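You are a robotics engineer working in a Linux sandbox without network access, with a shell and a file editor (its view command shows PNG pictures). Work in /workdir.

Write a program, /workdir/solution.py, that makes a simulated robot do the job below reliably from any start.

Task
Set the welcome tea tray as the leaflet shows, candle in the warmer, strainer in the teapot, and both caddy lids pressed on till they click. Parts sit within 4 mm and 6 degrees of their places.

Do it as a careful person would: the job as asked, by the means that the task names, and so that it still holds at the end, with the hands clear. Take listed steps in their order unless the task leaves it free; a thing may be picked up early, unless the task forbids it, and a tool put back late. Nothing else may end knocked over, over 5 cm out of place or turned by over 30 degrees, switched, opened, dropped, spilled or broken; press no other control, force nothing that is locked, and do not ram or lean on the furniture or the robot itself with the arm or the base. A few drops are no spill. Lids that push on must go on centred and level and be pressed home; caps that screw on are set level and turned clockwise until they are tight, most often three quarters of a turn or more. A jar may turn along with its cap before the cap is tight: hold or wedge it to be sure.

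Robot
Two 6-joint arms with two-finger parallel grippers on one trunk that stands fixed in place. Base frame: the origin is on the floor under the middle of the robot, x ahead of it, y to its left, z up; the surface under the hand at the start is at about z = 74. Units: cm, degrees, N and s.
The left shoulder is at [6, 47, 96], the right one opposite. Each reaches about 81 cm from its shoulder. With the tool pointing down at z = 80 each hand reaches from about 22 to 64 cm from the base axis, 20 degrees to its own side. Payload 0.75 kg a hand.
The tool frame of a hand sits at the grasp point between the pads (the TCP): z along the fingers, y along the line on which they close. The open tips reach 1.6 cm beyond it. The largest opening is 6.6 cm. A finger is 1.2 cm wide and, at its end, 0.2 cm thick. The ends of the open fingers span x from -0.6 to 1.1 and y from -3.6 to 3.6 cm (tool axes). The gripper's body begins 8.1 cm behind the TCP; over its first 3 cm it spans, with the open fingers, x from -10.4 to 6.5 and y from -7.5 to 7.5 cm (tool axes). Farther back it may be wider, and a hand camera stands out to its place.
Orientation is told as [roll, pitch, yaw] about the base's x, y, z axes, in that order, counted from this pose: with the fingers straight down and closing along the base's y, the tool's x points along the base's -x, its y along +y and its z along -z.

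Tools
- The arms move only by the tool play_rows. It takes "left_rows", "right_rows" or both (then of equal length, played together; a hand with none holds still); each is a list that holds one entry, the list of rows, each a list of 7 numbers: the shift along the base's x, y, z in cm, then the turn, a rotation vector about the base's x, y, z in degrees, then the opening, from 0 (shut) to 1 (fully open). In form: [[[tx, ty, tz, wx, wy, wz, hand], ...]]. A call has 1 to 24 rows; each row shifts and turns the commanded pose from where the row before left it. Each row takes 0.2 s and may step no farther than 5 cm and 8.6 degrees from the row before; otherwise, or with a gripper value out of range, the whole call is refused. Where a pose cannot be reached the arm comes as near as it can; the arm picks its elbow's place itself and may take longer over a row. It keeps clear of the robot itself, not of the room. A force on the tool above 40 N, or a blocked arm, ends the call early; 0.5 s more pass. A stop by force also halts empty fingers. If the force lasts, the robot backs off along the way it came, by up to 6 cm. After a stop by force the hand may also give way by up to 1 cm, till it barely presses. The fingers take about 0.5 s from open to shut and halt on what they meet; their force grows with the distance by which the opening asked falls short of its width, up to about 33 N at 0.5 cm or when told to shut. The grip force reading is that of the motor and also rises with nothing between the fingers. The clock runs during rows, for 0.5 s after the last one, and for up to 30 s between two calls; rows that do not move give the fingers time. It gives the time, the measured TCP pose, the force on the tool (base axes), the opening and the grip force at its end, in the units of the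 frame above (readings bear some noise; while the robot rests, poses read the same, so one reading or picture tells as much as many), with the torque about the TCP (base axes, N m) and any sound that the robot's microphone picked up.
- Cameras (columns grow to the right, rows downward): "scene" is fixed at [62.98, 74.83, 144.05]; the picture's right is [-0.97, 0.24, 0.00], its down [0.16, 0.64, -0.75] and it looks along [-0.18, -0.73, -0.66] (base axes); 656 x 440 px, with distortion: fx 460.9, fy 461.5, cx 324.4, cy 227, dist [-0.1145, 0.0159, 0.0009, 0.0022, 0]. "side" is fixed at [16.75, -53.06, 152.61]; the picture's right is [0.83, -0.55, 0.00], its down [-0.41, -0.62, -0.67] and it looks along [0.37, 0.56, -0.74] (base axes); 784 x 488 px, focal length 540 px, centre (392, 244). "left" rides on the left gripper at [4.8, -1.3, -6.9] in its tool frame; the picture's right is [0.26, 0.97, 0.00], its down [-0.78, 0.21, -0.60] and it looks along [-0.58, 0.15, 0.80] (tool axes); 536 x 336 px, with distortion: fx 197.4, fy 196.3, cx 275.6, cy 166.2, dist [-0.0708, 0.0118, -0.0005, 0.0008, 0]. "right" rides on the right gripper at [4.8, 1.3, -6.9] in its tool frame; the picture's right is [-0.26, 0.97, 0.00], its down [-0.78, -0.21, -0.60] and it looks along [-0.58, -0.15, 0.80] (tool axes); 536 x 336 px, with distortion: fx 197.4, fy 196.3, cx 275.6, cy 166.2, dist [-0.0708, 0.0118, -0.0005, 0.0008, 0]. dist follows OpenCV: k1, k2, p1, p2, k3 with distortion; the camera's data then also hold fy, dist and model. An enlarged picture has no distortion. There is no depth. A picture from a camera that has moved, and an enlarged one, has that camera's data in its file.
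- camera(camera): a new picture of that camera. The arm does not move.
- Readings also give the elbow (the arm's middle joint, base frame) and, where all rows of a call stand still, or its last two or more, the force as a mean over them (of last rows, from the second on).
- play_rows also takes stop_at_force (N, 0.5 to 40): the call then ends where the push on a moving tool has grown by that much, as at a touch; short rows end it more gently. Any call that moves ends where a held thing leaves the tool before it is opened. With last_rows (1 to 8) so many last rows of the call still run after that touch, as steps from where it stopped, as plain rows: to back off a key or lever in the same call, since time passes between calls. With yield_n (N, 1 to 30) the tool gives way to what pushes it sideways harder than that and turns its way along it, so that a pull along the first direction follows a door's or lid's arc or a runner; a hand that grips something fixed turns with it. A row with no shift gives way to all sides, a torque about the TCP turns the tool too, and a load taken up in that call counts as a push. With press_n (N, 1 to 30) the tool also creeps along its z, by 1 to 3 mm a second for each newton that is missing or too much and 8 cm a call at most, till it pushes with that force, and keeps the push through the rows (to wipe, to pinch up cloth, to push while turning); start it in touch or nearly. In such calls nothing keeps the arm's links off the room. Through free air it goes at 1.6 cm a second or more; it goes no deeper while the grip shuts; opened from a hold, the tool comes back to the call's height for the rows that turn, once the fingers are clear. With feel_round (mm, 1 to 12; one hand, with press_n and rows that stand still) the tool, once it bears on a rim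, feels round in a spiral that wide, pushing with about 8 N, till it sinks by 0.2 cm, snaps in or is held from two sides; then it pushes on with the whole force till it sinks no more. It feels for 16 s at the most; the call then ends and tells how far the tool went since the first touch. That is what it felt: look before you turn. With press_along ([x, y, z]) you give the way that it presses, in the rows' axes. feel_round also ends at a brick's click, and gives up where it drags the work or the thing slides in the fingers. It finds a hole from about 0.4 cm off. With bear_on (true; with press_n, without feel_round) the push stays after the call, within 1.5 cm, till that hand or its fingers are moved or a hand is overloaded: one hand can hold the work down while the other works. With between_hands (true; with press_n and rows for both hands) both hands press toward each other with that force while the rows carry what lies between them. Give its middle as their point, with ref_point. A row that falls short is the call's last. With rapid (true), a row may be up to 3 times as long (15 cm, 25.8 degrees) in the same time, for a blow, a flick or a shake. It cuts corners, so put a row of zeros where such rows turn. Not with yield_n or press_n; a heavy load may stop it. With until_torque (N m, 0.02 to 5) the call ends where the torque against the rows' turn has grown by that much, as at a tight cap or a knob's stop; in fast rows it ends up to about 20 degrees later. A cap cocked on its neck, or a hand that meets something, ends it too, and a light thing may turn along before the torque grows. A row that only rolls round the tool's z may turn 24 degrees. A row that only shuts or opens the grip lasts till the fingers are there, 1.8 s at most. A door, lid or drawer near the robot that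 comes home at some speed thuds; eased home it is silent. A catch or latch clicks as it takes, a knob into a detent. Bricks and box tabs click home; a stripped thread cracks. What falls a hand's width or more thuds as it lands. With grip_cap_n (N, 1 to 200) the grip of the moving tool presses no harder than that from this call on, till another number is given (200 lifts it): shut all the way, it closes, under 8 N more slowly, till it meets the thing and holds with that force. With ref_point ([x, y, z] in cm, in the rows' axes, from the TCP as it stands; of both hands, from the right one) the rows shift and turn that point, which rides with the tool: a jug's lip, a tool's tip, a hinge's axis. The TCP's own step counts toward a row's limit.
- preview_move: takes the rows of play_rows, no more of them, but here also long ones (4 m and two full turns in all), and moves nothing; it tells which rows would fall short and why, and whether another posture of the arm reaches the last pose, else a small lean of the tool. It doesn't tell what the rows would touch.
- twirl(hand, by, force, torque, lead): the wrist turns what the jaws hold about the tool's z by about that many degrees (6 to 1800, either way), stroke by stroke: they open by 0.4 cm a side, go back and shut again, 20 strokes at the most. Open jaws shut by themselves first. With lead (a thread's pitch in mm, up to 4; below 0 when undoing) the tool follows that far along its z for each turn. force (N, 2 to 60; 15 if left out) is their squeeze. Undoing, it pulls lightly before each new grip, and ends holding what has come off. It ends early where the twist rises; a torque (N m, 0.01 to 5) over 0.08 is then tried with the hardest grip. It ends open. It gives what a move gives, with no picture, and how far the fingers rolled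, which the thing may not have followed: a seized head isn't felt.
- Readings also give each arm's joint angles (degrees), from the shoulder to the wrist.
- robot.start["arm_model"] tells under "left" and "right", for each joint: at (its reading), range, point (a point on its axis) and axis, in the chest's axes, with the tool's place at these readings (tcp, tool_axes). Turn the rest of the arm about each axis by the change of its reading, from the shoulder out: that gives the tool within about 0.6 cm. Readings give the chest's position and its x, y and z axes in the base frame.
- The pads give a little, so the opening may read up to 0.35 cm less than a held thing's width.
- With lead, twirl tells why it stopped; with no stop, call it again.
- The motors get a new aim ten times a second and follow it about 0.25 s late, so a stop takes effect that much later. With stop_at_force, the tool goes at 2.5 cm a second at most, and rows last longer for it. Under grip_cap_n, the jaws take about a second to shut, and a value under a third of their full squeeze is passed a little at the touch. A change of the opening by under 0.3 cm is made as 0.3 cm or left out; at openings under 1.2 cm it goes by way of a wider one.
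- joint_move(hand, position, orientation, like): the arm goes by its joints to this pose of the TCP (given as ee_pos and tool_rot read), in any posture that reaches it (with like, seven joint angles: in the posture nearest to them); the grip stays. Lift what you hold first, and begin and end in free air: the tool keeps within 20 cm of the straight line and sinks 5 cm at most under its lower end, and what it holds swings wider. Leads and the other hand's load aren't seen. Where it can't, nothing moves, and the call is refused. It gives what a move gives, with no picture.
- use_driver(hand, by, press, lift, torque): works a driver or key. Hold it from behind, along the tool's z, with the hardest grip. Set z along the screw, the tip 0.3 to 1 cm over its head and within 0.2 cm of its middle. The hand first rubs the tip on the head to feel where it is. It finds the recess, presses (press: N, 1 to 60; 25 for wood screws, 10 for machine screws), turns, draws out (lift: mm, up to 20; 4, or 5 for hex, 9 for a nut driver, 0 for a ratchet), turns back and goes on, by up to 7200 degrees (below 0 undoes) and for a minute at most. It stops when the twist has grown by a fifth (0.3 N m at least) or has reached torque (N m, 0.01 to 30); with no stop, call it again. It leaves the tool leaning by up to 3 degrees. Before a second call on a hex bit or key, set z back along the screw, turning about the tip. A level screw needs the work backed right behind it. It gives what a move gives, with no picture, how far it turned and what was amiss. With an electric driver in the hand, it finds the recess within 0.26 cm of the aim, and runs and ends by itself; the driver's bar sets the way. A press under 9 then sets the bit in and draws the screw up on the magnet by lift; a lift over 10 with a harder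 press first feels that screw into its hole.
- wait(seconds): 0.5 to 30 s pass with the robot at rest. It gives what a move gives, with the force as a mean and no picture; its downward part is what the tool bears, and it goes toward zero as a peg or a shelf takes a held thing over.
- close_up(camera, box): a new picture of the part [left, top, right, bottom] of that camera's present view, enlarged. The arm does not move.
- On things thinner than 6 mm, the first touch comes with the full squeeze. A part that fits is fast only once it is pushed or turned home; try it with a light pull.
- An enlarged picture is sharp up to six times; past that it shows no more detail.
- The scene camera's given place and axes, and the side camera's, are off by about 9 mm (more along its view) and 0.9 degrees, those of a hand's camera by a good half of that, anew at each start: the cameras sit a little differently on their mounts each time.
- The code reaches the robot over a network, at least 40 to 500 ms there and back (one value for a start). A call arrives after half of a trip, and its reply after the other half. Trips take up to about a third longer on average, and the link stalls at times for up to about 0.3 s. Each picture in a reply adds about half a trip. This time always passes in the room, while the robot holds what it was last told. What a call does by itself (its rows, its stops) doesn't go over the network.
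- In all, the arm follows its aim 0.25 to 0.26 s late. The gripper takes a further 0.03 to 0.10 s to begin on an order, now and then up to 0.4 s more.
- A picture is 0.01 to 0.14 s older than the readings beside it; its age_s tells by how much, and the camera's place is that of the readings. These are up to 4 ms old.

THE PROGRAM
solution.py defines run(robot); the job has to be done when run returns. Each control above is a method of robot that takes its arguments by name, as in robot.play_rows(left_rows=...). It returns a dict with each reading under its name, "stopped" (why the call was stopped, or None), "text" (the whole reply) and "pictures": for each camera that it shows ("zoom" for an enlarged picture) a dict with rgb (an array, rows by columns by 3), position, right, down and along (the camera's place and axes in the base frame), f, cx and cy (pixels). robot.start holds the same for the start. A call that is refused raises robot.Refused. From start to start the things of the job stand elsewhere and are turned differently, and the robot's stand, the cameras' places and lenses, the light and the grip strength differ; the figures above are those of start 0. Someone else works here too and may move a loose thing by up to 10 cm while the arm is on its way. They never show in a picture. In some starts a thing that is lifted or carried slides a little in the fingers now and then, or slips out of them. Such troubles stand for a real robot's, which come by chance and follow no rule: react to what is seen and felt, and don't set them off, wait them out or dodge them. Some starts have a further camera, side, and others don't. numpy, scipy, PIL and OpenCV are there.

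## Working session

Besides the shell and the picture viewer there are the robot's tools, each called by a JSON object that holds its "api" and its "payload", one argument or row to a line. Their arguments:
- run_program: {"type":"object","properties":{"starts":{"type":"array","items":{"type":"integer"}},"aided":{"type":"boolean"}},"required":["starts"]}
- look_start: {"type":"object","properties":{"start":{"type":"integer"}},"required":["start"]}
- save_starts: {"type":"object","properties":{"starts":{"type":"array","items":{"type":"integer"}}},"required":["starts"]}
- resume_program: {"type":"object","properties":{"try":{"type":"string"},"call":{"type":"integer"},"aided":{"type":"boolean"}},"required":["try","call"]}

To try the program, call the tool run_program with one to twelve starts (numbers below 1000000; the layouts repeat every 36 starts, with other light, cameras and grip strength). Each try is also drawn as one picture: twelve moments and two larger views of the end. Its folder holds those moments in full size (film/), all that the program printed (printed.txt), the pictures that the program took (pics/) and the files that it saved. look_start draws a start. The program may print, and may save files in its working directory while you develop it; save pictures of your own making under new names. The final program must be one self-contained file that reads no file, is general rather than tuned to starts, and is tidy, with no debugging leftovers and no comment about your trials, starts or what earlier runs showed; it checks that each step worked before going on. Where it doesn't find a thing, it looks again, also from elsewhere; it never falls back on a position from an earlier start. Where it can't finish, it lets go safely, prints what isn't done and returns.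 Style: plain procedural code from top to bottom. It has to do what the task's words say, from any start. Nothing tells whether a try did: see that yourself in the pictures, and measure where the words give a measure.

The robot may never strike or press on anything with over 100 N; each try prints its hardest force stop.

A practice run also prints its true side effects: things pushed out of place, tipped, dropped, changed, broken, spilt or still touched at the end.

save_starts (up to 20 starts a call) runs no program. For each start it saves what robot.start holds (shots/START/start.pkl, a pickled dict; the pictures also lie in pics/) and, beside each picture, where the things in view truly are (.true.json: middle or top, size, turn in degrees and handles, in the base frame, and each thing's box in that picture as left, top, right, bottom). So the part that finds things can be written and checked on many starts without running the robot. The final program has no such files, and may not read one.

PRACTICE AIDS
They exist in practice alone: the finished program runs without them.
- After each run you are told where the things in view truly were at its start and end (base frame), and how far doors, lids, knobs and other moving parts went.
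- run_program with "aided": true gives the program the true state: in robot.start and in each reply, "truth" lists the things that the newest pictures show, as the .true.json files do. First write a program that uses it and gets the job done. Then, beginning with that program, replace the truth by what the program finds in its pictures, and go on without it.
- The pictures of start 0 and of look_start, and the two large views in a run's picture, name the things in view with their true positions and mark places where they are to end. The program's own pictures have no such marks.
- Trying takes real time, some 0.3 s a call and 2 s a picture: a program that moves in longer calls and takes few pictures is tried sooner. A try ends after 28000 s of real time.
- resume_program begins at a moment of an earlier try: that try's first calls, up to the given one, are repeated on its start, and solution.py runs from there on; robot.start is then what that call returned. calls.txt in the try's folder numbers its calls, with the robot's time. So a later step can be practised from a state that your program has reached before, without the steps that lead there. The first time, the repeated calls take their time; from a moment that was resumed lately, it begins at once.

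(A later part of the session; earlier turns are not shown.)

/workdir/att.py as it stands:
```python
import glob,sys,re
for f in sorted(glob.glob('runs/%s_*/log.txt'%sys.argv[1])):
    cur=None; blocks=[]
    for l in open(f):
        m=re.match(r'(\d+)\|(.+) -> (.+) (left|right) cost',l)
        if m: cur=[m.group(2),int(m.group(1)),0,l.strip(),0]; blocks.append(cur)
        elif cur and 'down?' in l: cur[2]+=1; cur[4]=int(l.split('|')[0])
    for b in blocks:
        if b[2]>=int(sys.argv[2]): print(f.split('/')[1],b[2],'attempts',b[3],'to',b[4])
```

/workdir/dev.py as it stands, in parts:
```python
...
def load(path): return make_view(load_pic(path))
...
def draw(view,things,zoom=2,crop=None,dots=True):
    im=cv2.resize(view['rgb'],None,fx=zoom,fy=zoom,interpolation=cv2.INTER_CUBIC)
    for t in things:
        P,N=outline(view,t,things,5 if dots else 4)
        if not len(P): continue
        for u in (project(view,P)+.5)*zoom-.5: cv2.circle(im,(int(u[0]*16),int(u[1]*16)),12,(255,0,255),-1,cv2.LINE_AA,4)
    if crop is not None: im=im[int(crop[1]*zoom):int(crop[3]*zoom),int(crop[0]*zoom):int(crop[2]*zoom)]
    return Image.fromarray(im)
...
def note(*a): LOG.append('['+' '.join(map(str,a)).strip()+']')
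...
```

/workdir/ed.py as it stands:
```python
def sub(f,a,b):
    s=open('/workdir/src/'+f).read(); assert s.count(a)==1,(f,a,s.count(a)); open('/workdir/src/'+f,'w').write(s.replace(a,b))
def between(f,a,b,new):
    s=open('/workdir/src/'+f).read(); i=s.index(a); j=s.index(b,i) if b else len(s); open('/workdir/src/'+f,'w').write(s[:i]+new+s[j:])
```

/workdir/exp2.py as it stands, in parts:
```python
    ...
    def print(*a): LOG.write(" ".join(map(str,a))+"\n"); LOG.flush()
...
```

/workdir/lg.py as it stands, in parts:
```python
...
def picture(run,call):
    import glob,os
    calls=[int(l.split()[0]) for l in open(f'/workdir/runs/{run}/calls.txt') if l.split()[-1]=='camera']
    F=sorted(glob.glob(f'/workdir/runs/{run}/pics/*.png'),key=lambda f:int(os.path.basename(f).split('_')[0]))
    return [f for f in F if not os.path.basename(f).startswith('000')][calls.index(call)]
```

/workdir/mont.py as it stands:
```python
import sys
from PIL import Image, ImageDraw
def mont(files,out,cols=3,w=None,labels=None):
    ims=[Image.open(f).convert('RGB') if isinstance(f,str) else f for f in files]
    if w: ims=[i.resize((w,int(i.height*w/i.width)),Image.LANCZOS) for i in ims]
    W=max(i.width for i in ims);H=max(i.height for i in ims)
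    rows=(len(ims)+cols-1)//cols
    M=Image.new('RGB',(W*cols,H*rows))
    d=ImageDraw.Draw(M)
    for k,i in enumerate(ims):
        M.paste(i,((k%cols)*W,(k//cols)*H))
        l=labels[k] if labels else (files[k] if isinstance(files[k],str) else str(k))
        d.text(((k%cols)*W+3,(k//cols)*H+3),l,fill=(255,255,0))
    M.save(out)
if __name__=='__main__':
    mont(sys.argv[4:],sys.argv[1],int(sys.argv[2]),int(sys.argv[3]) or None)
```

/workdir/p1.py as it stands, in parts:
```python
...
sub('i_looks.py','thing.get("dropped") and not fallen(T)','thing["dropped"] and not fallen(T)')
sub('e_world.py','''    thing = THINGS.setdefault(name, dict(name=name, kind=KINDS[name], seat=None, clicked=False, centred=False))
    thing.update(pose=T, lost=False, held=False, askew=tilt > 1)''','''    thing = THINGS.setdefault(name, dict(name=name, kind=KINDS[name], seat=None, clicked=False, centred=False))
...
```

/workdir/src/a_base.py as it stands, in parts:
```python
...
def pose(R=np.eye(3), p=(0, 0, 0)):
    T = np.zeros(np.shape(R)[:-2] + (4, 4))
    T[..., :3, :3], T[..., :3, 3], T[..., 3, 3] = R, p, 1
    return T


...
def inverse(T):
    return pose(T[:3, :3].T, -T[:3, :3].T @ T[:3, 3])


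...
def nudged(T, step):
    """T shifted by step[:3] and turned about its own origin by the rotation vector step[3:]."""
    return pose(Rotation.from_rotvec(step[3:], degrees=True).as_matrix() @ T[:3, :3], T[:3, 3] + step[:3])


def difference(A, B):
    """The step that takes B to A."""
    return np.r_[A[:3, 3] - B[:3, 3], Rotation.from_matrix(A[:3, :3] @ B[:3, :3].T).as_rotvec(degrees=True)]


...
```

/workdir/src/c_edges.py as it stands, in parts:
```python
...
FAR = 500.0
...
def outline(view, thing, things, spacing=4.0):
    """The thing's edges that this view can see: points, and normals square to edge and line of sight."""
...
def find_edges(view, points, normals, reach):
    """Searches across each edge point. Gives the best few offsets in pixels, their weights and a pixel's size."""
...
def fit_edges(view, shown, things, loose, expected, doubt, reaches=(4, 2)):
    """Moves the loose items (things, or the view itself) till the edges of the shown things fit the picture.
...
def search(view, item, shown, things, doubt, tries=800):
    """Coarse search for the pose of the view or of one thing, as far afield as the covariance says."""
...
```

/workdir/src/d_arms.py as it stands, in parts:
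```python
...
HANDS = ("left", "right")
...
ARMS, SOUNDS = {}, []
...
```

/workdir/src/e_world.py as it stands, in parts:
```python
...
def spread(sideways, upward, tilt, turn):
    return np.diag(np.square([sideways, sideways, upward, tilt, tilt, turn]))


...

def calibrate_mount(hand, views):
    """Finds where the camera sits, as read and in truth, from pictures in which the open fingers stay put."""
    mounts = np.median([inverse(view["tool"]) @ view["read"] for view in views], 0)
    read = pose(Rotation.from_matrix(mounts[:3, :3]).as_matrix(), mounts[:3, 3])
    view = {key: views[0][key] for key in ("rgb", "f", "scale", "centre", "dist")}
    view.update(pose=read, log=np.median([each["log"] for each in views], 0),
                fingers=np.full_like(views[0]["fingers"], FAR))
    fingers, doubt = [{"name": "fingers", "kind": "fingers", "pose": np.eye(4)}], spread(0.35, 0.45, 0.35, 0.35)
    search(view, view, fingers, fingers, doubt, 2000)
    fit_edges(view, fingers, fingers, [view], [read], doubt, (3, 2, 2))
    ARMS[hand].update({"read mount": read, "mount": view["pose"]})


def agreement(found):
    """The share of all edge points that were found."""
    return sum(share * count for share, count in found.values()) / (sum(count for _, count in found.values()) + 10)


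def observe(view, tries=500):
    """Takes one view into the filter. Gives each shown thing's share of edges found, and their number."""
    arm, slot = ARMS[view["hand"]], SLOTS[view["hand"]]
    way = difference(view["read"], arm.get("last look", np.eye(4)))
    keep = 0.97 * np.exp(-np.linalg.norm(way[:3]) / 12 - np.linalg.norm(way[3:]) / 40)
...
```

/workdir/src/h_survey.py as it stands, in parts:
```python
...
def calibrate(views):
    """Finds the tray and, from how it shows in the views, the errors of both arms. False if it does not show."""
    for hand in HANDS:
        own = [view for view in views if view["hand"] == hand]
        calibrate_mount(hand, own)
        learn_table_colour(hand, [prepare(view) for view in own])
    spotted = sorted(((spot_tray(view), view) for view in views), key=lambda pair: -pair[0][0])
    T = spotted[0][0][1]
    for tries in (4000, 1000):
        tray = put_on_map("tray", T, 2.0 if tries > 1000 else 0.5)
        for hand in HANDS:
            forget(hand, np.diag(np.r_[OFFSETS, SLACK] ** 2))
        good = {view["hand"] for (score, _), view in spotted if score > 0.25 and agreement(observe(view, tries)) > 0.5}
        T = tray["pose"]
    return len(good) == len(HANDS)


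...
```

```bash
cd /workdir && export OMP_NUM_THREADS=1 && cat > t_mount.py <<'E'
from dev import *
import dev; from lg import *
rows=[]
for f in sorted(glob.glob('runs/02[123]_*/snaps.pkl')):
    with open(f,'rb') as fh: s=pickle.load(fh)
    out=f.split('/')[1][4:]
    for h in HANDS:
        a=s['arms'][h]; out+='  %s %s'%(h[0],difference(a['mount'],a['read mount']))
    print(out)
E
python3 t_mount.py
```

```text
start216  l [ 0.31 -0.18 -0.75 -0.01 -0.11 -0.07]  r [ 0.    0.18 -0.19 -0.03  0.07  0.06]
start217  l [ 0.37  0.34 -0.22  0.54  0.35 -0.72]  r [ 0.07 -0.08  0.32 -0.01  0.41  0.26]
start218  l [-0.26 -0.4  -0.2  -0.3  -0.32 -0.24]  r [-0.58 -0.2   0.27  0.08  0.04 -0.31]
start220  l [ 0.4   0.43 -0.56 -0.1   0.46  0.02]  r [ 0.32  0.08 -0.45  0.05  0.2   0.46]
start224  l [ 0.12  0.73  0.12  0.08 -0.09 -0.07]  r [-1.11  0.15  0.84 -0.15  0.3   0.11]
start228  l [ 1.01 -0.23 -0.7  -0.25  0.16 -0.08]  r [-0.17  0.39  0.34  0.16 -0.08  0.25]
start229  l [ 0.52  0.54 -0.24 -0.06  0.28 -0.37]  r [-0.55 -0.08 -0.18  0.08  0.01  0.47]
start232  l [-0.34  0.12  0.49 -0.09  0.47  0.08]  r [-0.04 -0.27  0.7   0.11  0.27  0.44]
start234  l [-0.55  0.39  0.32  0.19  0.14 -0.07]  r [ 0.05 -0.04 -0.38  0.35  0.14 -0.06]
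start236  l [-0.09  0.17 -0.25 -0.2  -0.3   0.05]  r [ 0.18  0.21 -0.36 -0.18 -0.04 -0.12]
start243  l [ 0.57  0.03 -0.21 -0.13  0.23  0.4 ]  r [ 0.21 -0.05  0.7  -0.19  0.57  0.22]
start251  l [-0.12  0.06  1.24 -0.03  0.19 -0.32]  r [ 0.45  0.07 -0.09 -0.24  0.1   0.06]
start253  l [-0.22 -0.32  0.23  0.14  0.09 -0.36]  r [ 0.8  -0.57 -0.61  0.06  0.12 -0.16]
start258  l [-0.23 -0.36  0.12 -0.02 -0.23 -0.06]  r [-0.34 -0.05  0.43 -0.43 -0.17  0.45]
start263  l [ 0.25 -0.22  0.1  -0.33  0.23  0.2 ]  r [ 0.43  0.12 -0.86 -0.01  0.24  0.37]
start265  l [-1.    0.55  1.27 -0.15 -0.27 -0.36]  r [-0.78  0.35  0.75  0.54 -0.04  0.06]
start267  l [-0.26 -0.59  0.45  0.18  0.5   0.26]  r [-0.26 -0.48  0.73  0.16 -0.21  0.29]
start271  l [-0.3  -0.25  0.67 -0.23 -0.35  0.05]  r [ 0.24  0.04 -0.35  0.17  0.01  0.21]
start273  l [-0.73 -0.22  1.03  0.25 -0.48 -0.47]  r [-0.19 -0.42 -0.21  0.23 -0.1  -0.05]
start278  l [-0.4  -0.06  0.2   0.3  -0.08 -0.27]  r [ 0.06 -0.11  1.04  0.42  0.14  0.26]
start280  l [ 0.03 -0.11 -0.02 -0.3  -0.03 -0.13]  r [-0.01 -0.36  0.27 -0.44 -0.29  0.21]
start282  l [-0.09 -0.27 -0.3  -0.07  0.19 -0.04]  r [ 0.38  0.44 -0.23 -0.38 -0.01 -0.24]
start284  l [ 0.26 -0.45 -0.07  0.07  0.1   0.34]  r [-0.09  0.28 -0.48 -0.11 -0.07  0.13]
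start285  l [-0.94  0.2   0.62  0.05  0.    0.2 ]  r [-0.56  0.15  0.33 -0.14  0.19 -0.15]
start288  l [-0.23  0.33  0.97 -0.21  0.19  0.07]  r [-0.07 -0.27  0.68 -0.   -0.    0.04]
start290  l [-0.55  0.34  0.49  0.13  0.13 -0.12]  r [-0.09  0.03 -0.71 -0.11 -0.24 -0.18]
start291  l [-0.58  0.24  1.1  -0.14 -0.17  0.46]  r [-0.25 -0.26  0.91  0.37  0.13  0.02]
start292  l [-1.17 -0.02  0.69 -0.06  0.21 -0.05]  r [ 0.15  0.31  0.93 -0.3  -0.05  0.03]
start293  l [-0.2  -0.05  0.39  0.37  0.07 -0.11]  r [ 0.44 -0.02 -0.09  0.23  0.19  0.  ]
start295  l [-0.55  0.13 -0.01 -0.21 -0.4  -0.02]  r [-0.42 -0.41  0.24  0.16 -0.05 -0.14]
start296  l [ 1.04 -0.08  0.05  0.03  0.41 -0.34]  r [-0.52  0.41  0.29 -0.   -0.29 -0.54]
start297  l [-0.61  0.64  0.21 -0.01 -0.09 -0.07]  r [ 0.39 -0.43 -0.08  0.14  0.03 -0.1 ]
start298  l [ 0.46 -0.26  0.21 -0.01  0.17  0.09]  r [-0.3  -0.38  0.16 -0.27  0.01 -0.13]
start300  l [-0.29  0.39  0.26 -0.29  0.39  0.07]  r [-0.15 -0.34 -0.17  0.36 -0.23 -0.11]
start302  l [-0.23  0.09  0.7  -0.14 -0.15  0.36]  r [-0.52 -0.46  0.57 -0.03  0.15  0.25]
start318  l [-0.2  -0.29 -0.2  -0.24  0.21 -0.1 ]  r [-0.01  0.35 -0.63 -0.23 -0.13 -0.38]
```

```bash
cd /workdir && export OMP_NUM_THREADS=1 && cat > t_mount2.py <<'E'
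from dev import *
import dev; from lg import *
def median_view(run,hand):
    S=[s for s in first_snaps(run) if s['hand']==hand]
    views=[]
    for s in S:
        v=load(picture(run,s['call'])); v.update(hand=hand,tool=s['tool']); views.append(v)
    return views,S[0]['arms'][hand]
def first_snaps(run):
    out=[]
    with open('runs/%s/snaps.pkl'%run,'rb') as f:
        for _ in range(14): out.append(pickle.load(f))
    return out
def show(views,mount):
    v=dict(views[0],pose=mount,fingers=np.full_like(views[0]['fingers'],FAR)); log=np.median([w['log'] for w in views],0)
    v['rgb']=np.clip((log-np.log(25))*130,0,255).astype(np.uint8)
    return draw(v,[{"name":"fingers","kind":"fingers","pose":np.eye(4)}],2,(60,70,500,336))
if __name__=='__main__':
    ims=[]
    for run,hand in (('023_start297','left'),('023_start292','left')):
        views,arm=median_view(run,hand); ims.append(show(views,arm['mount']))
    mont(ims,'pics/m.png',2,800)
E
python3 t_mount2.py
```

```text
(no output)
```

View /workdir/pics/m.png

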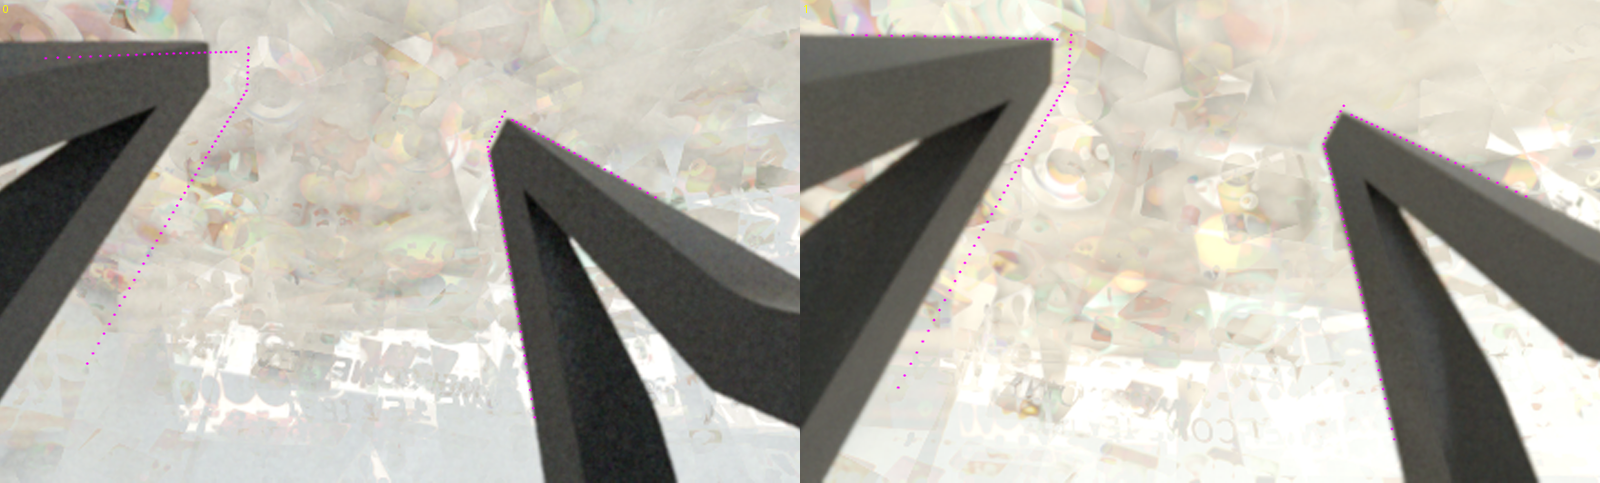

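```bash
cd /workdir && export OMP_NUM_THREADS=1 && cat > t_mount3.py <<'E'
from t_mount2 import *
C={}
for f in sorted(glob.glob('runs/0*/snaps.pkl')):
    run=f.split('/')[1]
    if run<'015': continue
    try:
        for hand in HANDS:
            views,arm=median_view(run,hand); assert len(views)==7
            C[run,hand]=([(picture(run,s['call']),s['tool']) for s in first_snaps(run) if s['hand']==hand],arm['mount'],arm['read mount'])
    except Exception as e: print(run,repr(e))
pickle.dump(C,open('mounts.pkl','wb')); print(len(C))
E
python3 t_mount3.py
cat > t_mount4.py <<'E'
from t_mount2 import *
C=pickle.load(open('mounts.pkl','rb'))
def views_of(key): return [dict(load(f),hand=key[1],tool=t) for f,t in C[key][0]]
def share_at(views,mount):
    v=dict(views[0],pose=mount,fingers=np.full_like(views[0]['fingers'],FAR),log=np.median([w['log'] for w in views],0))
    P,N=outline(v,{"name":"fingers","kind":"fingers","pose":np.eye(4)},[]); where,weight,_=find_edges(v,P,N,2)
    good=((abs(where)<1)*weight).max(1); return good[P[:,1]<0].mean(),good[P[:,1]>0].mean()
if __name__=='__main__':
    out=[]
    for key in C:
        views=views_of(key); ARMS[key[1]]={}; t0=time.process_time(); calibrate_mount(key[1],views); dt=time.process_time()-t0; a=ARMS[key[1]]
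        out.append((key,share_at(views,a['mount']),share_at(views,C[key][1]),(inverse(a['read mount'])@a['mount']),difference(a['mount'],C[key][1]),dt))
    pickle.dump(out,open('mounts_out.pkl','wb'))
    for key,s,old,T,d,dt in sorted(out,key=lambda o:min(min(o[1]),min(o[2])))[:14]: print(key,np.array(s),'in run',np.array(old),'cam frame',difference(T,np.eye(4)),'moved',d[:3])
    E=np.array([difference(o[3],np.eye(4)) for o in out]); print('sd',E.std(0),'mean',E.mean(0),'range',E.min(0),E.max(0),'time',np.mean([o[5] for o in out]),'share',np.percentile([min(o[1]) for o in out],[0,5,50]))
    print('moved',np.percentile([np.linalg.norm(o[4][:3]) for o in out],[50,90,95,100]))
E
python3 t_mount4.py
```

```text
164
('023_start297', 'left') [0.36 0.92] in run [0.36 0.92] cam frame [ 0.46  0.48  0.62 -0.09  0.03 -0.07] moved [0. 0. 0.]
('023_start292', 'left') [0.52 0.96] in run [0.52 0.96] cam frame [-0.32  0.5   1.23  0.19  0.12  0.02] moved [0. 0. 0.]
('018_start151', 'right') [0.97 0.99] in run [0.97 0.99] cam frame [ 0.37 -0.75  0.53  0.28  0.49 -0.29] moved [0. 0. 0.]
('021_start218', 'left') [0.97 0.99] in run [0.97 0.99] cam frame [-0.45  0.24 -0.08 -0.38  0.31 -0.07] moved [0. 0. 0.]
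('017_start0', 'right') [0.99 0.97] in run [0.99 0.97] cam frame [-0.11 -0.3   0.48  0.37  0.1   0.22] moved [0. 0. 0.]
('019_start202', 'right') [0.98 0.99] in run [0.98 0.99] cam frame [-0.29 -0.13  0.96  0.04 -0.4  -0.08] moved [0. 0. 0.]
('019_start201', 'right') [0.98 0.98] in run [0.98 0.98] cam frame [ 0.05  0.69  0.    0.1  -0.56  0.45] moved [0. 0. 0.]
('019_start205', 'left') [0.98 0.99] in run [0.98 0.99] cam frame [-0.54  0.24  0.04 -0.01  0.04 -0.19] moved [0. 0. 0.]
('021_start224', 'right') [0.99 0.98] in run [0.99 0.98] cam frame [ 0.43  0.33  1.29  0.33 -0.01  0.13] moved [0. 0. 0.]
('023_start291', 'right') [0.98 0.99] in run [0.98 0.99] cam frame [-0.19 -0.29  0.92  0.03 -0.33 -0.22] moved [0. 0. 0.]
('023_start296', 'left') [0.99 0.98] in run [0.99 0.98] cam frame [ 0.19 -0.85 -0.57  0.4   0.27 -0.23] moved [0. 0. 0.]
('016_start0', 'left') [0.98 0.99] in run [0.98 0.99] cam frame [-0.15  0.32 -0.37  0.15  0.19  0.04] moved [0. 0. 0.]
('015_start140', 'right') [0.99 0.98] in run [0.99 0.98] cam frame [-0.2   0.   -0.24 -0.05  0.13 -0.06] moved [0. 0. 0.]
('015_start140', 'left') [0.98 0.98] in run [0.98 0.98] cam frame [-0.14  0.69  1.42  0.09  0.31 -0.31] moved [0. 0. 0.]
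sd [0.31 0.3  0.57 0.22 0.22 0.3 ] mean [-0.05 -0.03  0.2   0.04  0.01  0.01] range [-0.91 -0.85 -1.17 -0.44 -0.56 -0.84] [0.73 0.69 1.68 0.61 0.57 0.78] time 0.17328309726829266 share [0.36 0.98 0.99]
moved [0. 0. 0. 0.]
```

```bash
cd /workdir && export OMP_NUM_THREADS=1 && python3 - <<'E'
from ed import *
between('e_world.py','def calibrate_mount','def agreement','''def calibrate_mount(hand, views):
    """Finds where the camera sits, as read and in truth, by the open fingers. False if they do not show plainly."""
    mounts = np.median([inverse(view["tool"]) @ view["read"] for view in views], 0)
    read = pose(Rotation.from_matrix(mounts[:3, :3]).as_matrix(), mounts[:3, 3])
    view = {key: views[0][key] for key in ("rgb", "f", "scale", "centre", "dist")}
    view.update(log=np.median([each["log"] for each in views], 0), fingers=np.full_like(views[0]["fingers"], FAR))
    fingers, fits = [{"name": "fingers", "kind": "fingers", "pose": np.eye(4)}], []
    # The camera's place is least sure along its view, so the search begins at several depths.
    axes = np.kron(np.eye(2), read[:3, :3])
    near, doubt = (axes @ spread(sideways, ahead, 0.35, 0.35) @ axes.T for sideways, ahead in ((0.5, 0.3), (0.35, 0.65)))
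    for depth in np.arange(-2.5, 2.6, 0.5):
        view["pose"] = read @ pose(p=(0, 0, depth))
        search(view, view, fingers, fingers, near, 1500)
        _, found = fit_edges(view, fingers, fingers, [view], [read], doubt, (5, 3, 2, 2))
        fits.append((agreement(found), view["pose"]))
    share, mount = max(fits, key=lambda fit: fit[0])
    ARMS[hand].update({"read mount": read, "mount": mount})
    note("mount", hand, "%.2f" % share, difference(inverse(read) @ mount, np.eye(4)))  #D
    return share > 0.8


''')
sub('h_survey.py','''        calibrate_mount(hand, own)
''','''        if not calibrate_mount(hand, own):
            return False
''')
E
python3 t_mount4.py; cat > t_mount5.py <<'E'
# the same with the read mount set off by more than happens
from t_mount4 import *
rng=np.random.default_rng(1); out=[]
good={o[0]:o[3] for o in pickle.load(open('mounts_out.pkl','rb'))}
for key in list(C)[::2]:
    views=views_of(key); true=C[key][2]@good[key]
    e=rng.standard_normal(6)*(.5,.5,1.1,.4,.4,.4); read=true@nudged(np.eye(4),e)
    for v in views: v['read']=v['tool']@read
    ARMS[key[1]]={}; LOG.clear(); ok=calibrate_mount(key[1],views); m=ARMS[key[1]]['mount']
    out.append((min(share_at(views,m)),float(LOG[0].split()[2]),ok,e))
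for o in sorted(out,key=lambda o:o[0])[:5]: print(o)
print(np.percentile([o[1] for o in out],[0,5,50,100]))
E
python3 t_mount5.py
```

```text
('023_start297', 'left') [0.99 0.99] in run [0.36 0.92] cam frame [ 0.74  0.23  1.89 -0.13  0.25 -0.33] moved [-0.47  0.41  1.17]
('023_start292', 'left') [0.98 0.98] in run [0.52 0.96] cam frame [-0.12  0.35  1.71  0.1  -0.01  0.43] moved [-0.12  0.24  0.48]
('018_start151', 'right') [0.97 0.99] in run [0.97 0.99] cam frame [ 0.37 -0.75  0.53  0.29  0.49 -0.29] moved [-0. -0. -0.]
('015_start140', 'left') [0.97 0.98] in run [0.98 0.98] cam frame [-0.14  0.69  1.43  0.09  0.31 -0.32] moved [-0.  0.  0.]
('021_start218', 'left') [0.97 0.99] in run [0.97 0.99] cam frame [-0.45  0.24 -0.08 -0.39  0.32 -0.07] moved [-0. -0.  0.]
('017_start0', 'right') [0.99 0.97] in run [0.99 0.97] cam frame [-0.11 -0.3   0.48  0.37  0.1   0.22] moved [-0.  0.  0.]
('019_start202', 'right') [0.98 0.99] in run [0.98 0.99] cam frame [-0.29 -0.13  0.96  0.04 -0.39 -0.08] moved [-0. -0.  0.]
('019_start201', 'right') [0.98 0.98] in run [0.98 0.98] cam frame [ 0.06  0.69  0.    0.09 -0.56  0.44] moved [0. 0. 0.]
('019_start205', 'left') [0.98 0.99] in run [0.98 0.99] cam frame [-0.54  0.24  0.04 -0.01  0.04 -0.19] moved [-0.  0.  0.]
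('021_start224', 'right') [0.99 0.98] in run [0.99 0.98] cam frame [ 0.43  0.33  1.29  0.33 -0.02  0.13] moved [-0.  0.  0.]
('023_start291', 'right') [0.98 0.99] in run [0.98 0.99] cam frame [-0.19 -0.29  0.92  0.04 -0.33 -0.22] moved [-0. -0.  0.]
('016_start0', 'left') [0.98 0.99] in run [0.98 0.99] cam frame [-0.15  0.32 -0.37  0.14  0.19  0.04] moved [0. 0. 0.]
('023_start296', 'left') [0.99 0.99] in run [0.99 0.98] cam frame [ 0.19 -0.85 -0.58  0.42  0.26 -0.22] moved [-0.  0. -0.]
('015_start140', 'right') [0.99 0.98] in run [0.99 0.98] cam frame [-0.2   0.01 -0.25 -0.04  0.12 -0.07] moved [-0.  0. -0.]
sd [0.31 0.3  0.59 0.22 0.22 0.31] mean [-0.05 -0.03  0.21  0.04  0.01  0.01] range [-0.91 -0.85 -1.18 -0.44 -0.56 -0.84] [0.74 0.69 1.89 0.61 0.57 0.78] time 1.143789344054878 share [0.97 0.98 0.99]
moved [0.   0.   0.   1.33]
(np.float32(0.97208196), 0.93, True, array([ 0.02, -0.68,  0.03, -0.02,  0.36, -0.37]))
(np.float32(0.97244054), 0.93, True, array([-0.55, -0.56, -0.61, -0.27,  0.44,  0.55]))
(np.float32(0.9726753), 0.93, True, array([-0.7 , -0.11, -0.96,  0.4 ,  0.06,  0.31]))
(np.float32(0.9803985), 0.93, True, array([-0.77,  0.31, -0.39,  0.13, -0.14, -0.02]))
(np.float32(0.98213655), 0.93, True, array([0.1 , 0.92, 0.06, 0.54, 0.71, 0.03]))
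[0.93 0.93 0.94 0.94]
```

```bash
cd /workdir && ls && cat build.py && wc -l src/*.py && cat src/k_task.py
```

```text
an4.py
an4b.py
an5.py
an5b.py
an6.py
an7.py
an8.py
att.py
bias.py
build.py
carry.py
dev.py
devtail.py
e018.txt
e021.txt
e1.py
e2.py
e3.py
e4.py
ed.py
ends.py
ends2.py
exp1.py
exp2.py
exp3.py
exp4.py
exp5.py
exp6.py
fitprof.py
geo_fit.py
kin.py
lay.py
lg.py
lint.py
mont.py
mounts.pkl
mounts_out.pkl
moved.py
o1.txt
o2.txt
old
p1.py
pics
runs
sh.sh
shots
solution.py
src
start0
stats.py
stiff.npy
t_19.py
t_191.py
t_199.py
t_229.py
t_278.py
t_fall.py
t_fall2.py
t_flip.py
t_fp.py
t_job.py
t_low.py
t_mock.py
t_mount.py
t_mount2.py
t_mount3.py
t_mount4.py
t_mount5.py
t_plan.py
t_plan2.py
t_rec.py
t_survey.py
t_tray.py
x_low.py
x_tip.py
import glob,sys
parts=[open(f).read() for f in sorted(glob.glob('/workdir/src/[a-y]_*.py'))]
s=''.join(parts)
if sys.argv[1:]==['--final']:
    s=''.join(l for l in s.splitlines(True) if not l.rstrip().endswith('#D'))
else:
    for extra in sys.argv[1:]: s+='\n\n'+open(extra).read()
open('/workdir/solution.py','w').write(s); compile(s,'solution.py','exec'); print(len(s.split('\n')),'lines')
    89 src/a_base.py
   219 src/b_shapes.py
   237 src/c_edges.py
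   220 src/d_arms.py
   185 src/e_world.py
   214 src/f_find.py
   357 src/g_plan.py
   108 src/h_survey.py
   260 src/i_looks.py
   233 src/j_hands.py
   253 src/k_task.py
  2375 total


# ------------------------------------------------------------------ the job

MOST_TRIES = 8
# How far from its place in the leaflet the top of the stack may be left.
OFF_CENTRE = {"strainer": 0.23, "lid": 0.29}


def open_places():
    return [place for step in STEPS for place in step if not seated_in(place)]


def fitting(place):
    """The loose things that belong in this place."""
    twins = KINDS[place] in ("cap", "cup", "milk")
    return [thing for thing in standing() if not thing["seat"]
            and (thing["kind"] == KINDS[place] if twins else thing["name"] == place)]


def ready(place):
    """Whether all is done that has to be done before this place is filled."""
    support = SEATS[place][0]
    return support == "tray" or bool(seated_in(support)) and (place != "ring" or bool(seated_in("candle")))


def leg_for(thing, place, detour=False):
    plan = plan_turn(thing) if fallen(thing["pose"]) else plan_leg(thing, place_of(place), SEATS[place][2], detour)
    return dict(plan, thing=thing, place=place)


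def leg_aside(thing):
    """A leg that takes a thing, or first what lies on it, to a free spot."""
    above = [other for other in things_on(thing) if not any(other is rider for rider in riders(thing))]
    return leg_aside(above[0]) if above else leg_for(thing, thing["name"], True)


def cheapest_leg(place):
    """The best next leg toward filling this place: with what belongs there, or with what lies in the way."""
    radius, height = extent(KINDS[place]) if place != "teapot" else section("teapot").max(0)
    shaft = np.vstack([circle(0, 0, z, r, 0.7)[0] for r in (radius, radius / 2) for z in np.arange(0, height + 3)])
    for other in in_the_way(apply(place_of(place), shaft), 0.2):
        if other["name"] != SEATS[place][0] and not any(other is thing for thing in fitting(place)):
            return leg_aside(other)
    legs = [leg_aside(thing) if len(things_on(thing)) > len(riders(thing)) else leg_for(thing, place)
            for thing in fitting(place)]
    return min(legs, key=lambda leg: leg["cost"], default={"cost": np.inf})


def access(thing, T, width):
    return min(grip_costs(hand, thing, T, width, 2.0).min() for hand in HANDS)


def prospects(things, places):
    """How hard it is to get at these things where they stand, and at these places."""
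    costs = [access(thing, levelled(thing["pose"]), GRIPS[thing["kind"]].opening) for thing in things]
    return costs + [access(fitting(place)[0], place_of(place), release_width(fitting(place)[0])) for place in places]


def look_ahead(leg):
    """The leg that has to come first because this one would shut off a thing or a place; else this leg."""
    thing, end = leg["thing"], place_of(leg["place"])
    step = next(step for step in STEPS if leg["place"] in step)
    things = [other for other in standing(thing)
              if is_loose(other) and not fallen(other["pose"]) and np.linalg.norm((other["pose"] - end)[:2, 3]) < 28]
    places = [place for place in open_places() if place != leg["place"] and fitting(place)
              and place not in ("ring", "teapot", "strainer", "lid")]
    before = prospects(things, places)
    kept, thing["pose"] = thing["pose"], end
    after = prospects(things, places)
    thing["pose"] = kept
    for item, now, then in zip(things + places, before, after):
        first = None
        if isinstance(item, dict):
            if then > max(TIGHT, now + 4) and not item.get("moved aside"):
                first, item["moved aside"] = leg_aside(item), True
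        elif then > (now + 0.7 if item in step else max(1.6 * TIGHT, now + 6)):
            first = cheapest_leg(item if ready(item) or item == "candle" else SEATS[item][0])
        if first and np.isfinite(first["cost"]):
            note("   first", item["name"] if isinstance(item, dict) else "place " + item, "%.1f -> %.1f" % (now, then))  #D
            return first
    return leg


def make_way(place):
    """A leg that takes a loose thing aside, if that lets a hand at what belongs in this place."""
    for thing in fitting(place):
        for other in standing(thing):
            if is_loose(other) and np.linalg.norm((other["pose"] - thing["pose"])[:2, 3]) < 22:
                other["held"] = True
                helps = np.isfinite(leg_for(thing, place)["cost"])
                other["held"] = False
                if helps and np.isfinite(leg_aside(other)["cost"]):
                    return leg_aside(other)
    return {"cost": np.inf}


def reach_out(place):
    """A leg that fetches what belongs in this place with a hold from the side, which reaches a little farther."""
    legs = [dict(plan_turn(thing), thing=thing, place=place) for thing in fitting(place)
            if np.isinf(prospects([thing], [])[0])]
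    return min(legs, key=lambda leg: leg["cost"], default={"cost": np.inf})


def next_leg(tries):
    """The next thing to carry, in the leaflet's order. None if nothing more can be done."""
    for place in open_places():
        if place == "warmer" and tries["candle"] and not seated_in("candle"):
            place = "candle"
        elif not ready(place):
            continue
        if tries[place] < MOST_TRIES:
            for planner in (cheapest_leg, make_way, reach_out):
                leg = planner(place)
                if np.isfinite(leg["cost"]):
                    break
            if place == "candle" and seated_in("warmer") and (tries[place] >= 4 or not np.isfinite(leg["cost"])):
                # The candle does not go in with the warmer on the tray: the warmer comes off for it.
                tries[place] += 1
                leg = leg_aside(THINGS["warmer"])
            elif np.isfinite(leg["cost"]) and leg["spot"] is None:
                leg = look_ahead(leg)
            if np.isfinite(leg["cost"]):
                tries[leg["place"]] += 1
                return leg
    return None


def settle_tray(robot, tries):
    """The leaflet's first step: brings the empty tray within reach, if it is not. False if nothing is to be done."""
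    end = plan_tray() if tries["tray"] < 7 and not things_on(THINGS["tray"]) else None
    if end is None:
        return False
    tries["tray"] += 1
    WORLD["tray goal"] = end
    hindering = in_the_way(swept_by_tray(end), 0.8)
    legs = [leg for leg in map(leg_aside, hindering) if np.isfinite(leg["cost"])]
    note("tray to", difference(end, THINGS["tray"]["pose"]), [thing["name"] for thing in hindering], [(leg["thing"]["name"], leg["cost"]) for leg in legs])  #D
    if not hindering:
        tries["tray"] += 1
        slide_tray(robot, end, *plan_pinch(end))
    elif legs:
        take(robot, min(legs, key=lambda leg: leg["cost"]))
    else:
        for thing in hindering:
            thing["stuck"] = True
    return True


def centre_stack(robot, top):
    """The play of the seats adds up in the stack: shifts its top back toward the leaflet's place, if need be."""
    miss = off_centre(robot, top)
    top["centred"] = np.linalg.norm(miss) < OFF_CENTRE[top["seat"]]
    if not top["centred"]:
        leg = leg_for(top, top["seat"])
        if np.isfinite(leg["cost"]):
            shift_in_seat(robot, leg, -miss)


def inspect(robot):
    """Looks at both ends of the tray once more. False if something is in doubt."""
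    look_down(robot, apply(THINGS["tray"]["pose"], np.array([7.0, 0, 0])), 27.0)
    view, teapot = look_down(robot, apply(THINGS["tray"]["pose"], np.array([-8.0, 0, 0])), 33.0), seated_in("teapot")
    if view and teapot:
        share, T = try_pose([view], teapot, teapot["pose"], doubt_of(teapot, 0.1, 0.02, 0.1), 500)
        note("inspect", {name: (round(share, 2), count) for name, (share, count) in view["found"].items()})  #D
        note("   teapot %.2f" % share, difference(T, place_of("teapot")))  #D
        teapot["lost"] |= share > 0.5 and not sits_right(teapot, T, "teapot")
    return not any(thing["lost"] for thing in THINGS.values())


def advance(robot, tries):
    """Does the next thing that is called for. False when there is none."""
    held = held_thing()
    lost = [thing for thing in THINGS.values() if thing["lost"] and (thing["kind"] == "tray" or not held)]
    caps = [thing for thing in THINGS.values() if thing["kind"] == "cap" and thing["seat"] and not thing["clicked"]
            and tries["press", thing["name"]] < 4]
    top = seated_in("lid") or seated_in("strainer")
    if lost:
        return find_again(robot, max(lost, key=lambda thing: (thing["kind"] == "tray", thing["dropped"])))
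    if held:
        set_down(robot, held)
    elif top and not top["centred"] and tries["centre", top["name"]] < 3:
        tries["centre", top["name"]] += 1
        centre_stack(robot, top)
    elif caps and heard_click():
        caps[0]["clicked"] = True
        enter(caps[0], caps[0]["pose"], True)
        SOUNDS.clear()
    elif caps:
        tries["press", caps[0]["name"]] += 1
        press_home(robot, caps[0])
    elif not settle_tray(robot, tries):
        leg = next_leg(tries)
        if leg is None:
            tries["inspect"] += 1
            return tries["inspect"] < 4 and not inspect(robot)
        note(leg["thing"]["name"], "->", leg["place"], leg["hand"], "cost %.1f" % leg["cost"], "tilt %.0f" % (180 - lean(leg["grip"])), "spot", leg["spot"] is not None)  #D
        take(robot, leg)
    return True


def finish(robot):
    """Puts down what is still in the hand, takes the hands away and tells what is not done."""
    thing = held_thing()
    if thing:
        thing.update(spot=None, stalls=3)
        end = destination(thing)[1]
        travel(robot, thing["hand"], raised(end, 2.0) @ inverse(thing["grip"]), 0.8)
        lower(robot, thing, end, 0.0, np.zeros(2))
        let_go(robot, thing, None)
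    for hand in HANDS:
        if not ARMS[hand]["parked"]:
            park(robot, hand)


def begin(robot):
    """Takes the first look round, anew if an arm is stopped on its way. False if the tray is not found."""
    for _ in range(3):
        try:
            start_up(robot)
            return survey(robot)
        except (Trouble, robot.Refused) as trouble:
            print(trouble)
    return False


def run(robot):
    if not begin(robot):
        print("Nothing is done: the tray was not found.")
        return
    tries, troubled = collections.Counter(), False
    while tries["steps"] < 200 and tries["troubles"] < 16:
        tries["steps"] += 1
        try:
            if troubled:
                troubled = False
                recover(robot)
            elif not advance(robot, tries) or held_thing() and held_thing()["stalls"] > 6:
                break
        except (Trouble, robot.Refused) as trouble:
            print(trouble)
            note("TROUBLE", trouble)  #D
            tries["troubles"] += 1
            troubled = True
    try:
        finish(robot)
    except (Trouble, robot.Refused) as trouble:
        print(trouble)
    undone = [f"{place} in its place" for place in open_places()]
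    undone += [f"{name} clicked" for name, thing in THINGS.items() if thing["kind"] == "cap" and not thing["clicked"]]
    print("Not done: " + ", ".join(undone) if undone else "The tray is set.")
    note("END", undone)  #D
```

```bash
cd /workdir && cat sh.sh && export OMP_NUM_THREADS=1 OPENBLAS_NUM_THREADS=1 && python3 stats.py 023 && python3 att.py 023 3
```

```text
#!/bin/bash
# sh.sh run_start from to [filter]
awk -F'|' -v a=$2 -v b=$3 '$1>=a && $1<=b' runs/$1/log.txt | grep -v "${4:-zzzz}" | cut -c1-${5:-170}
warmer    attempts [1, 1, 1, 1, 1, 1, 1, 1, 2, 2, 2, 2] 
    level min 0.65 askew-level max 0.02 off max 0.12 askew z [-0.11 -0.03] lean max 0.9 | in hand [0.52 0.64 0.75] locate [0.61 0.67 0.75] width [0.3  0.44] sprang [0.2  0.14 0.14]
candle    attempts [1, 1, 1, 1, 1, 3, 4, 4, 6, 8, 8, 15, 16] 
    level min 0.67 askew-level max 0.13 off max 0.11 askew z [-0.23  0.12] lean max 9.5 | in hand [0.59 0.7  0.78] locate [0.53 0.6  0.68] width [0.   4.25] sprang [0.21 0.18 0.27]
ring      attempts [1, 1, 1, 1, 1, 2, 3, 3, 3, 6, 9] 
    level min 0.60 askew-level max 0.04 off max 0.14 askew z [0.03 0.13] lean max 4.5 | in hand [0.58 0.62 0.74] locate [0.53 0.62 0.69] width [0.14 4.23] sprang [0.26 0.3  0.25]
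teapot    attempts [1, 1, 1, 1, 1, 1, 2, 2, 2, 4, 5] 
    level min 0.69 askew-level max 0.02 off max 0.22 askew z [-0.08  0.2 ] lean max 0.7 | in hand [0.63 0.65 0.72] locate [0.65 0.71 0.76] width [5.84 5.95] sprang [0.26 0.23 0.26]
strainer  attempts [1, 1, 1, 1, 1, 1, 1, 1, 1, 1, 1, 1, 1, 1, 2, 2] 
    level min 0.27 askew-level max 0.45 off max 0.22 askew z [-0.19  0.08] lean max 3.6 | in hand [0.59 0.62 0.75] locate [0.23 0.62 0.73] width [4.72 5.69] sprang [0.53 0.08 0.54]
lid       attempts [1, 1, 1, 1, 1, 1, 1, 1, 1, 1, 1, 1, 1, 1, 2, 2, 3, 3, 3, 3, 4, 4, 4, 4, 4, 5, 8, 9, 9, 10, 10, 11, 12, 13] 
    level min 0.53 askew-level max 0.11 off max 0.40 askew z [-0.11  0.3 ] lean max 1.6 | in hand [0.54 0.69 0.78] locate [0.53 0.66 0.76] width [1.44 4.3 ] sprang [0.33 0.14 0.45]
cap       attempts [1, 1, 1, 1, 1, 1, 1, 1, 1, 1, 1, 1, 1, 1, 1, 1, 1, 2, 2, 3] 
    level min 0.69 askew-level max 0.04 off max 0.23 askew z [0.01 0.26] lean max 1.0 | in hand [0.6  0.78 0.84] locate [0.34 0.76 0.82] width [0.  4.7] sprang [0.53 0.16 0.48]
cup       attempts [1, 1, 1, 1, 1, 1, 1, 1, 1, 1, 1, 1, 1, 1, 1, 1, 1, 1, 1, 1] 
    level min 0.78 askew-level max 0.10 off max 0.12 askew z [-0.11  0.05] lean max 2.7 | in hand [0.69 0.73 0.8 ] locate [0.68 0.75 0.81] width [5.51 5.71] sprang [0.39 0.14 0.53]
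milk      attempts [1, 1, 1, 1, 1, 1, 1, 1, 1, 1, 1, 1, 1, 1, 1, 1, 1, 1, 1, 1] 
    level min 0.74 askew-level max 0.03 off max 0.13 askew z [0.02 0.21] lean max 2.4 | in hand [0.61 0.73 0.8 ] locate [0.59 0.71 0.77] width [2.9  3.27] sprang [0.31 0.8  0.49]
start288 cap 2 left tilt 39.0 cost 5.6 10:F14 d0.2 18:F21 d0.1!
start288 cap 1 right tilt 36.0 cost 3.4 10:F12 d0.1 18:F18 d0.1 25:F26 d0.1!
start290 cap 1 right tilt 33.0 cost 2.9 10:F12 d0.2 18:F18 d0.1!
start290 cap 2 right tilt 21.0 cost 1.7 10:F13 d0.1 18:F20 d0.0 25:F24 d0.1!
start291 cap 1 right tilt 36.0 cost 3.3 10:F12 d0.1 18:F19 d0.2!
start291 cap 2 right tilt 27.0 cost 2.2 10:F12 d0.2 18:F17 d0.1!
start293 cap 1 left tilt 30.0 cost 3.1 10:F15 d0.0 18:F21 d0.2!
start293 cap 2 left tilt 39.0 cost 3.6 10:F13 d0.2 18:F18 d0.1!
start295 cap 1 right tilt 27.0 cost 2.4 10:F12 d0.1!
start295 cap 2 right tilt 18.0 cost 1.5 10:F13 d0.3 18:F18 d0.1!
start296 cap 1 right tilt 39.0 cost 3.5 10:F12 d0.1 18:F18 d0.1!
start296 cap 2 right tilt 27.0 cost 2.2 10:F13 d0.1 18:F19 d0.1!
start298 cap 1 left tilt 18.0 cost 1.9 10:F9 d0.1 18:F15 d0.3 25:F21 d0.5!
start298 cap 2 left tilt 30.0 cost 2.6 10:F13 d0.1 18:F17 d0.2!
start300 cap 1 right tilt 9.0 cost 0.9 10:F16 d0.1!
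start300 cap 2 right tilt 3.0 cost 0.7 10:F15 d0.3 18:F23 d0.3!
start302 cap 1 right tilt 27.0 cost 2.3 10:F13 d0.0!
start302 cap 2 right tilt 18.0 cost 1.4 10:F12 d0.2 18:F19 d0.1 25:F25 d0.1!
start318 cap 2 right tilt 36.0 cost 3.3 10:F11 d0.2 18:F20 d0.0 25:F25 d0.2!
start318 cap 1 right tilt 27.0 cost 2.3 10:F11 d0.1 18:F18 d0.2!
023_start288 8 attempts 58|candle -> candle left cost 3.1 tilt 6 spot False to 125
023_start288 3 attempts 128|ring -> ring left cost 1.9 tilt 9 spot False to 162
023_start288 4 attempts 165|teapot -> teapot left cost 3.9 tilt 24 spot False to 207
023_start288 8 attempts 286|green caddy -> green caddy right cost 5.8 tilt 54 spot False to 357
023_start288 3 attempts 360|red caddy -> red caddy right cost 3.7 tilt 39 spot False to 393
023_start288 3 attempts 396|cap 2 -> cap 1 right cost 5.9 tilt 51 spot False to 427
023_start290 4 attempts 59|candle -> candle left cost 6.4 tilt 12 spot False to 99
023_start291 3 attempts 74|ring -> ring left cost 2.2 tilt 12 spot False to 103
023_start292 4 attempts 56|candle -> candle left cost 5.4 tilt 15 spot False to 96
023_start292 3 attempts 99|ring -> ring left cost 2.3 tilt 15 spot False to 138
023_start293 3 attempts 161|red caddy -> red caddy right cost 6.0 tilt 54 spot False to 193
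023_start295 3 attempts 48|candle -> candle left cost 3.1 tilt 9 spot False to 80
023_start295 9 attempts 83|ring -> ring left cost 2.0 tilt 9 spot False to 158
023_start295 8 attempts 237|green caddy -> green caddy right cost 2.8 tilt 30 spot False to 296
023_start296 5 attempts 92|teapot -> teapot left cost 6.1 tilt 36 spot False to 134
023_start296 7 attempts 198|green caddy -> green caddy right cost 3.0 tilt 42 spot False to 261
023_start297 8 attempts 163|green caddy -> green caddy left cost 2.8 tilt 39 spot False to 231
023_start297 6 attempts 234|green caddy -> green caddy left cost 3.4 tilt 39 spot False to 288
023_start297 3 attempts 388|cap 2 -> cap 1 left cost 2.8 tilt 24 spot False to 429
023_start298 9 attempts 172|green caddy -> green caddy right cost 6.2 tilt 54 spot False to 241
023_start298 3 attempts 244|red caddy -> red caddy left cost 2.6 tilt 33 spot False to 273
023_start300 8 attempts 107|candle -> candle right cost 9.5 tilt 15 spot False to 174
023_start318 6 attempts 101|candle -> candle left cost 5.8 tilt 15 spot False to 155
023_start318 6 attempts 158|ring -> ring left cost 2.4 tilt 15 spot False to 213
```

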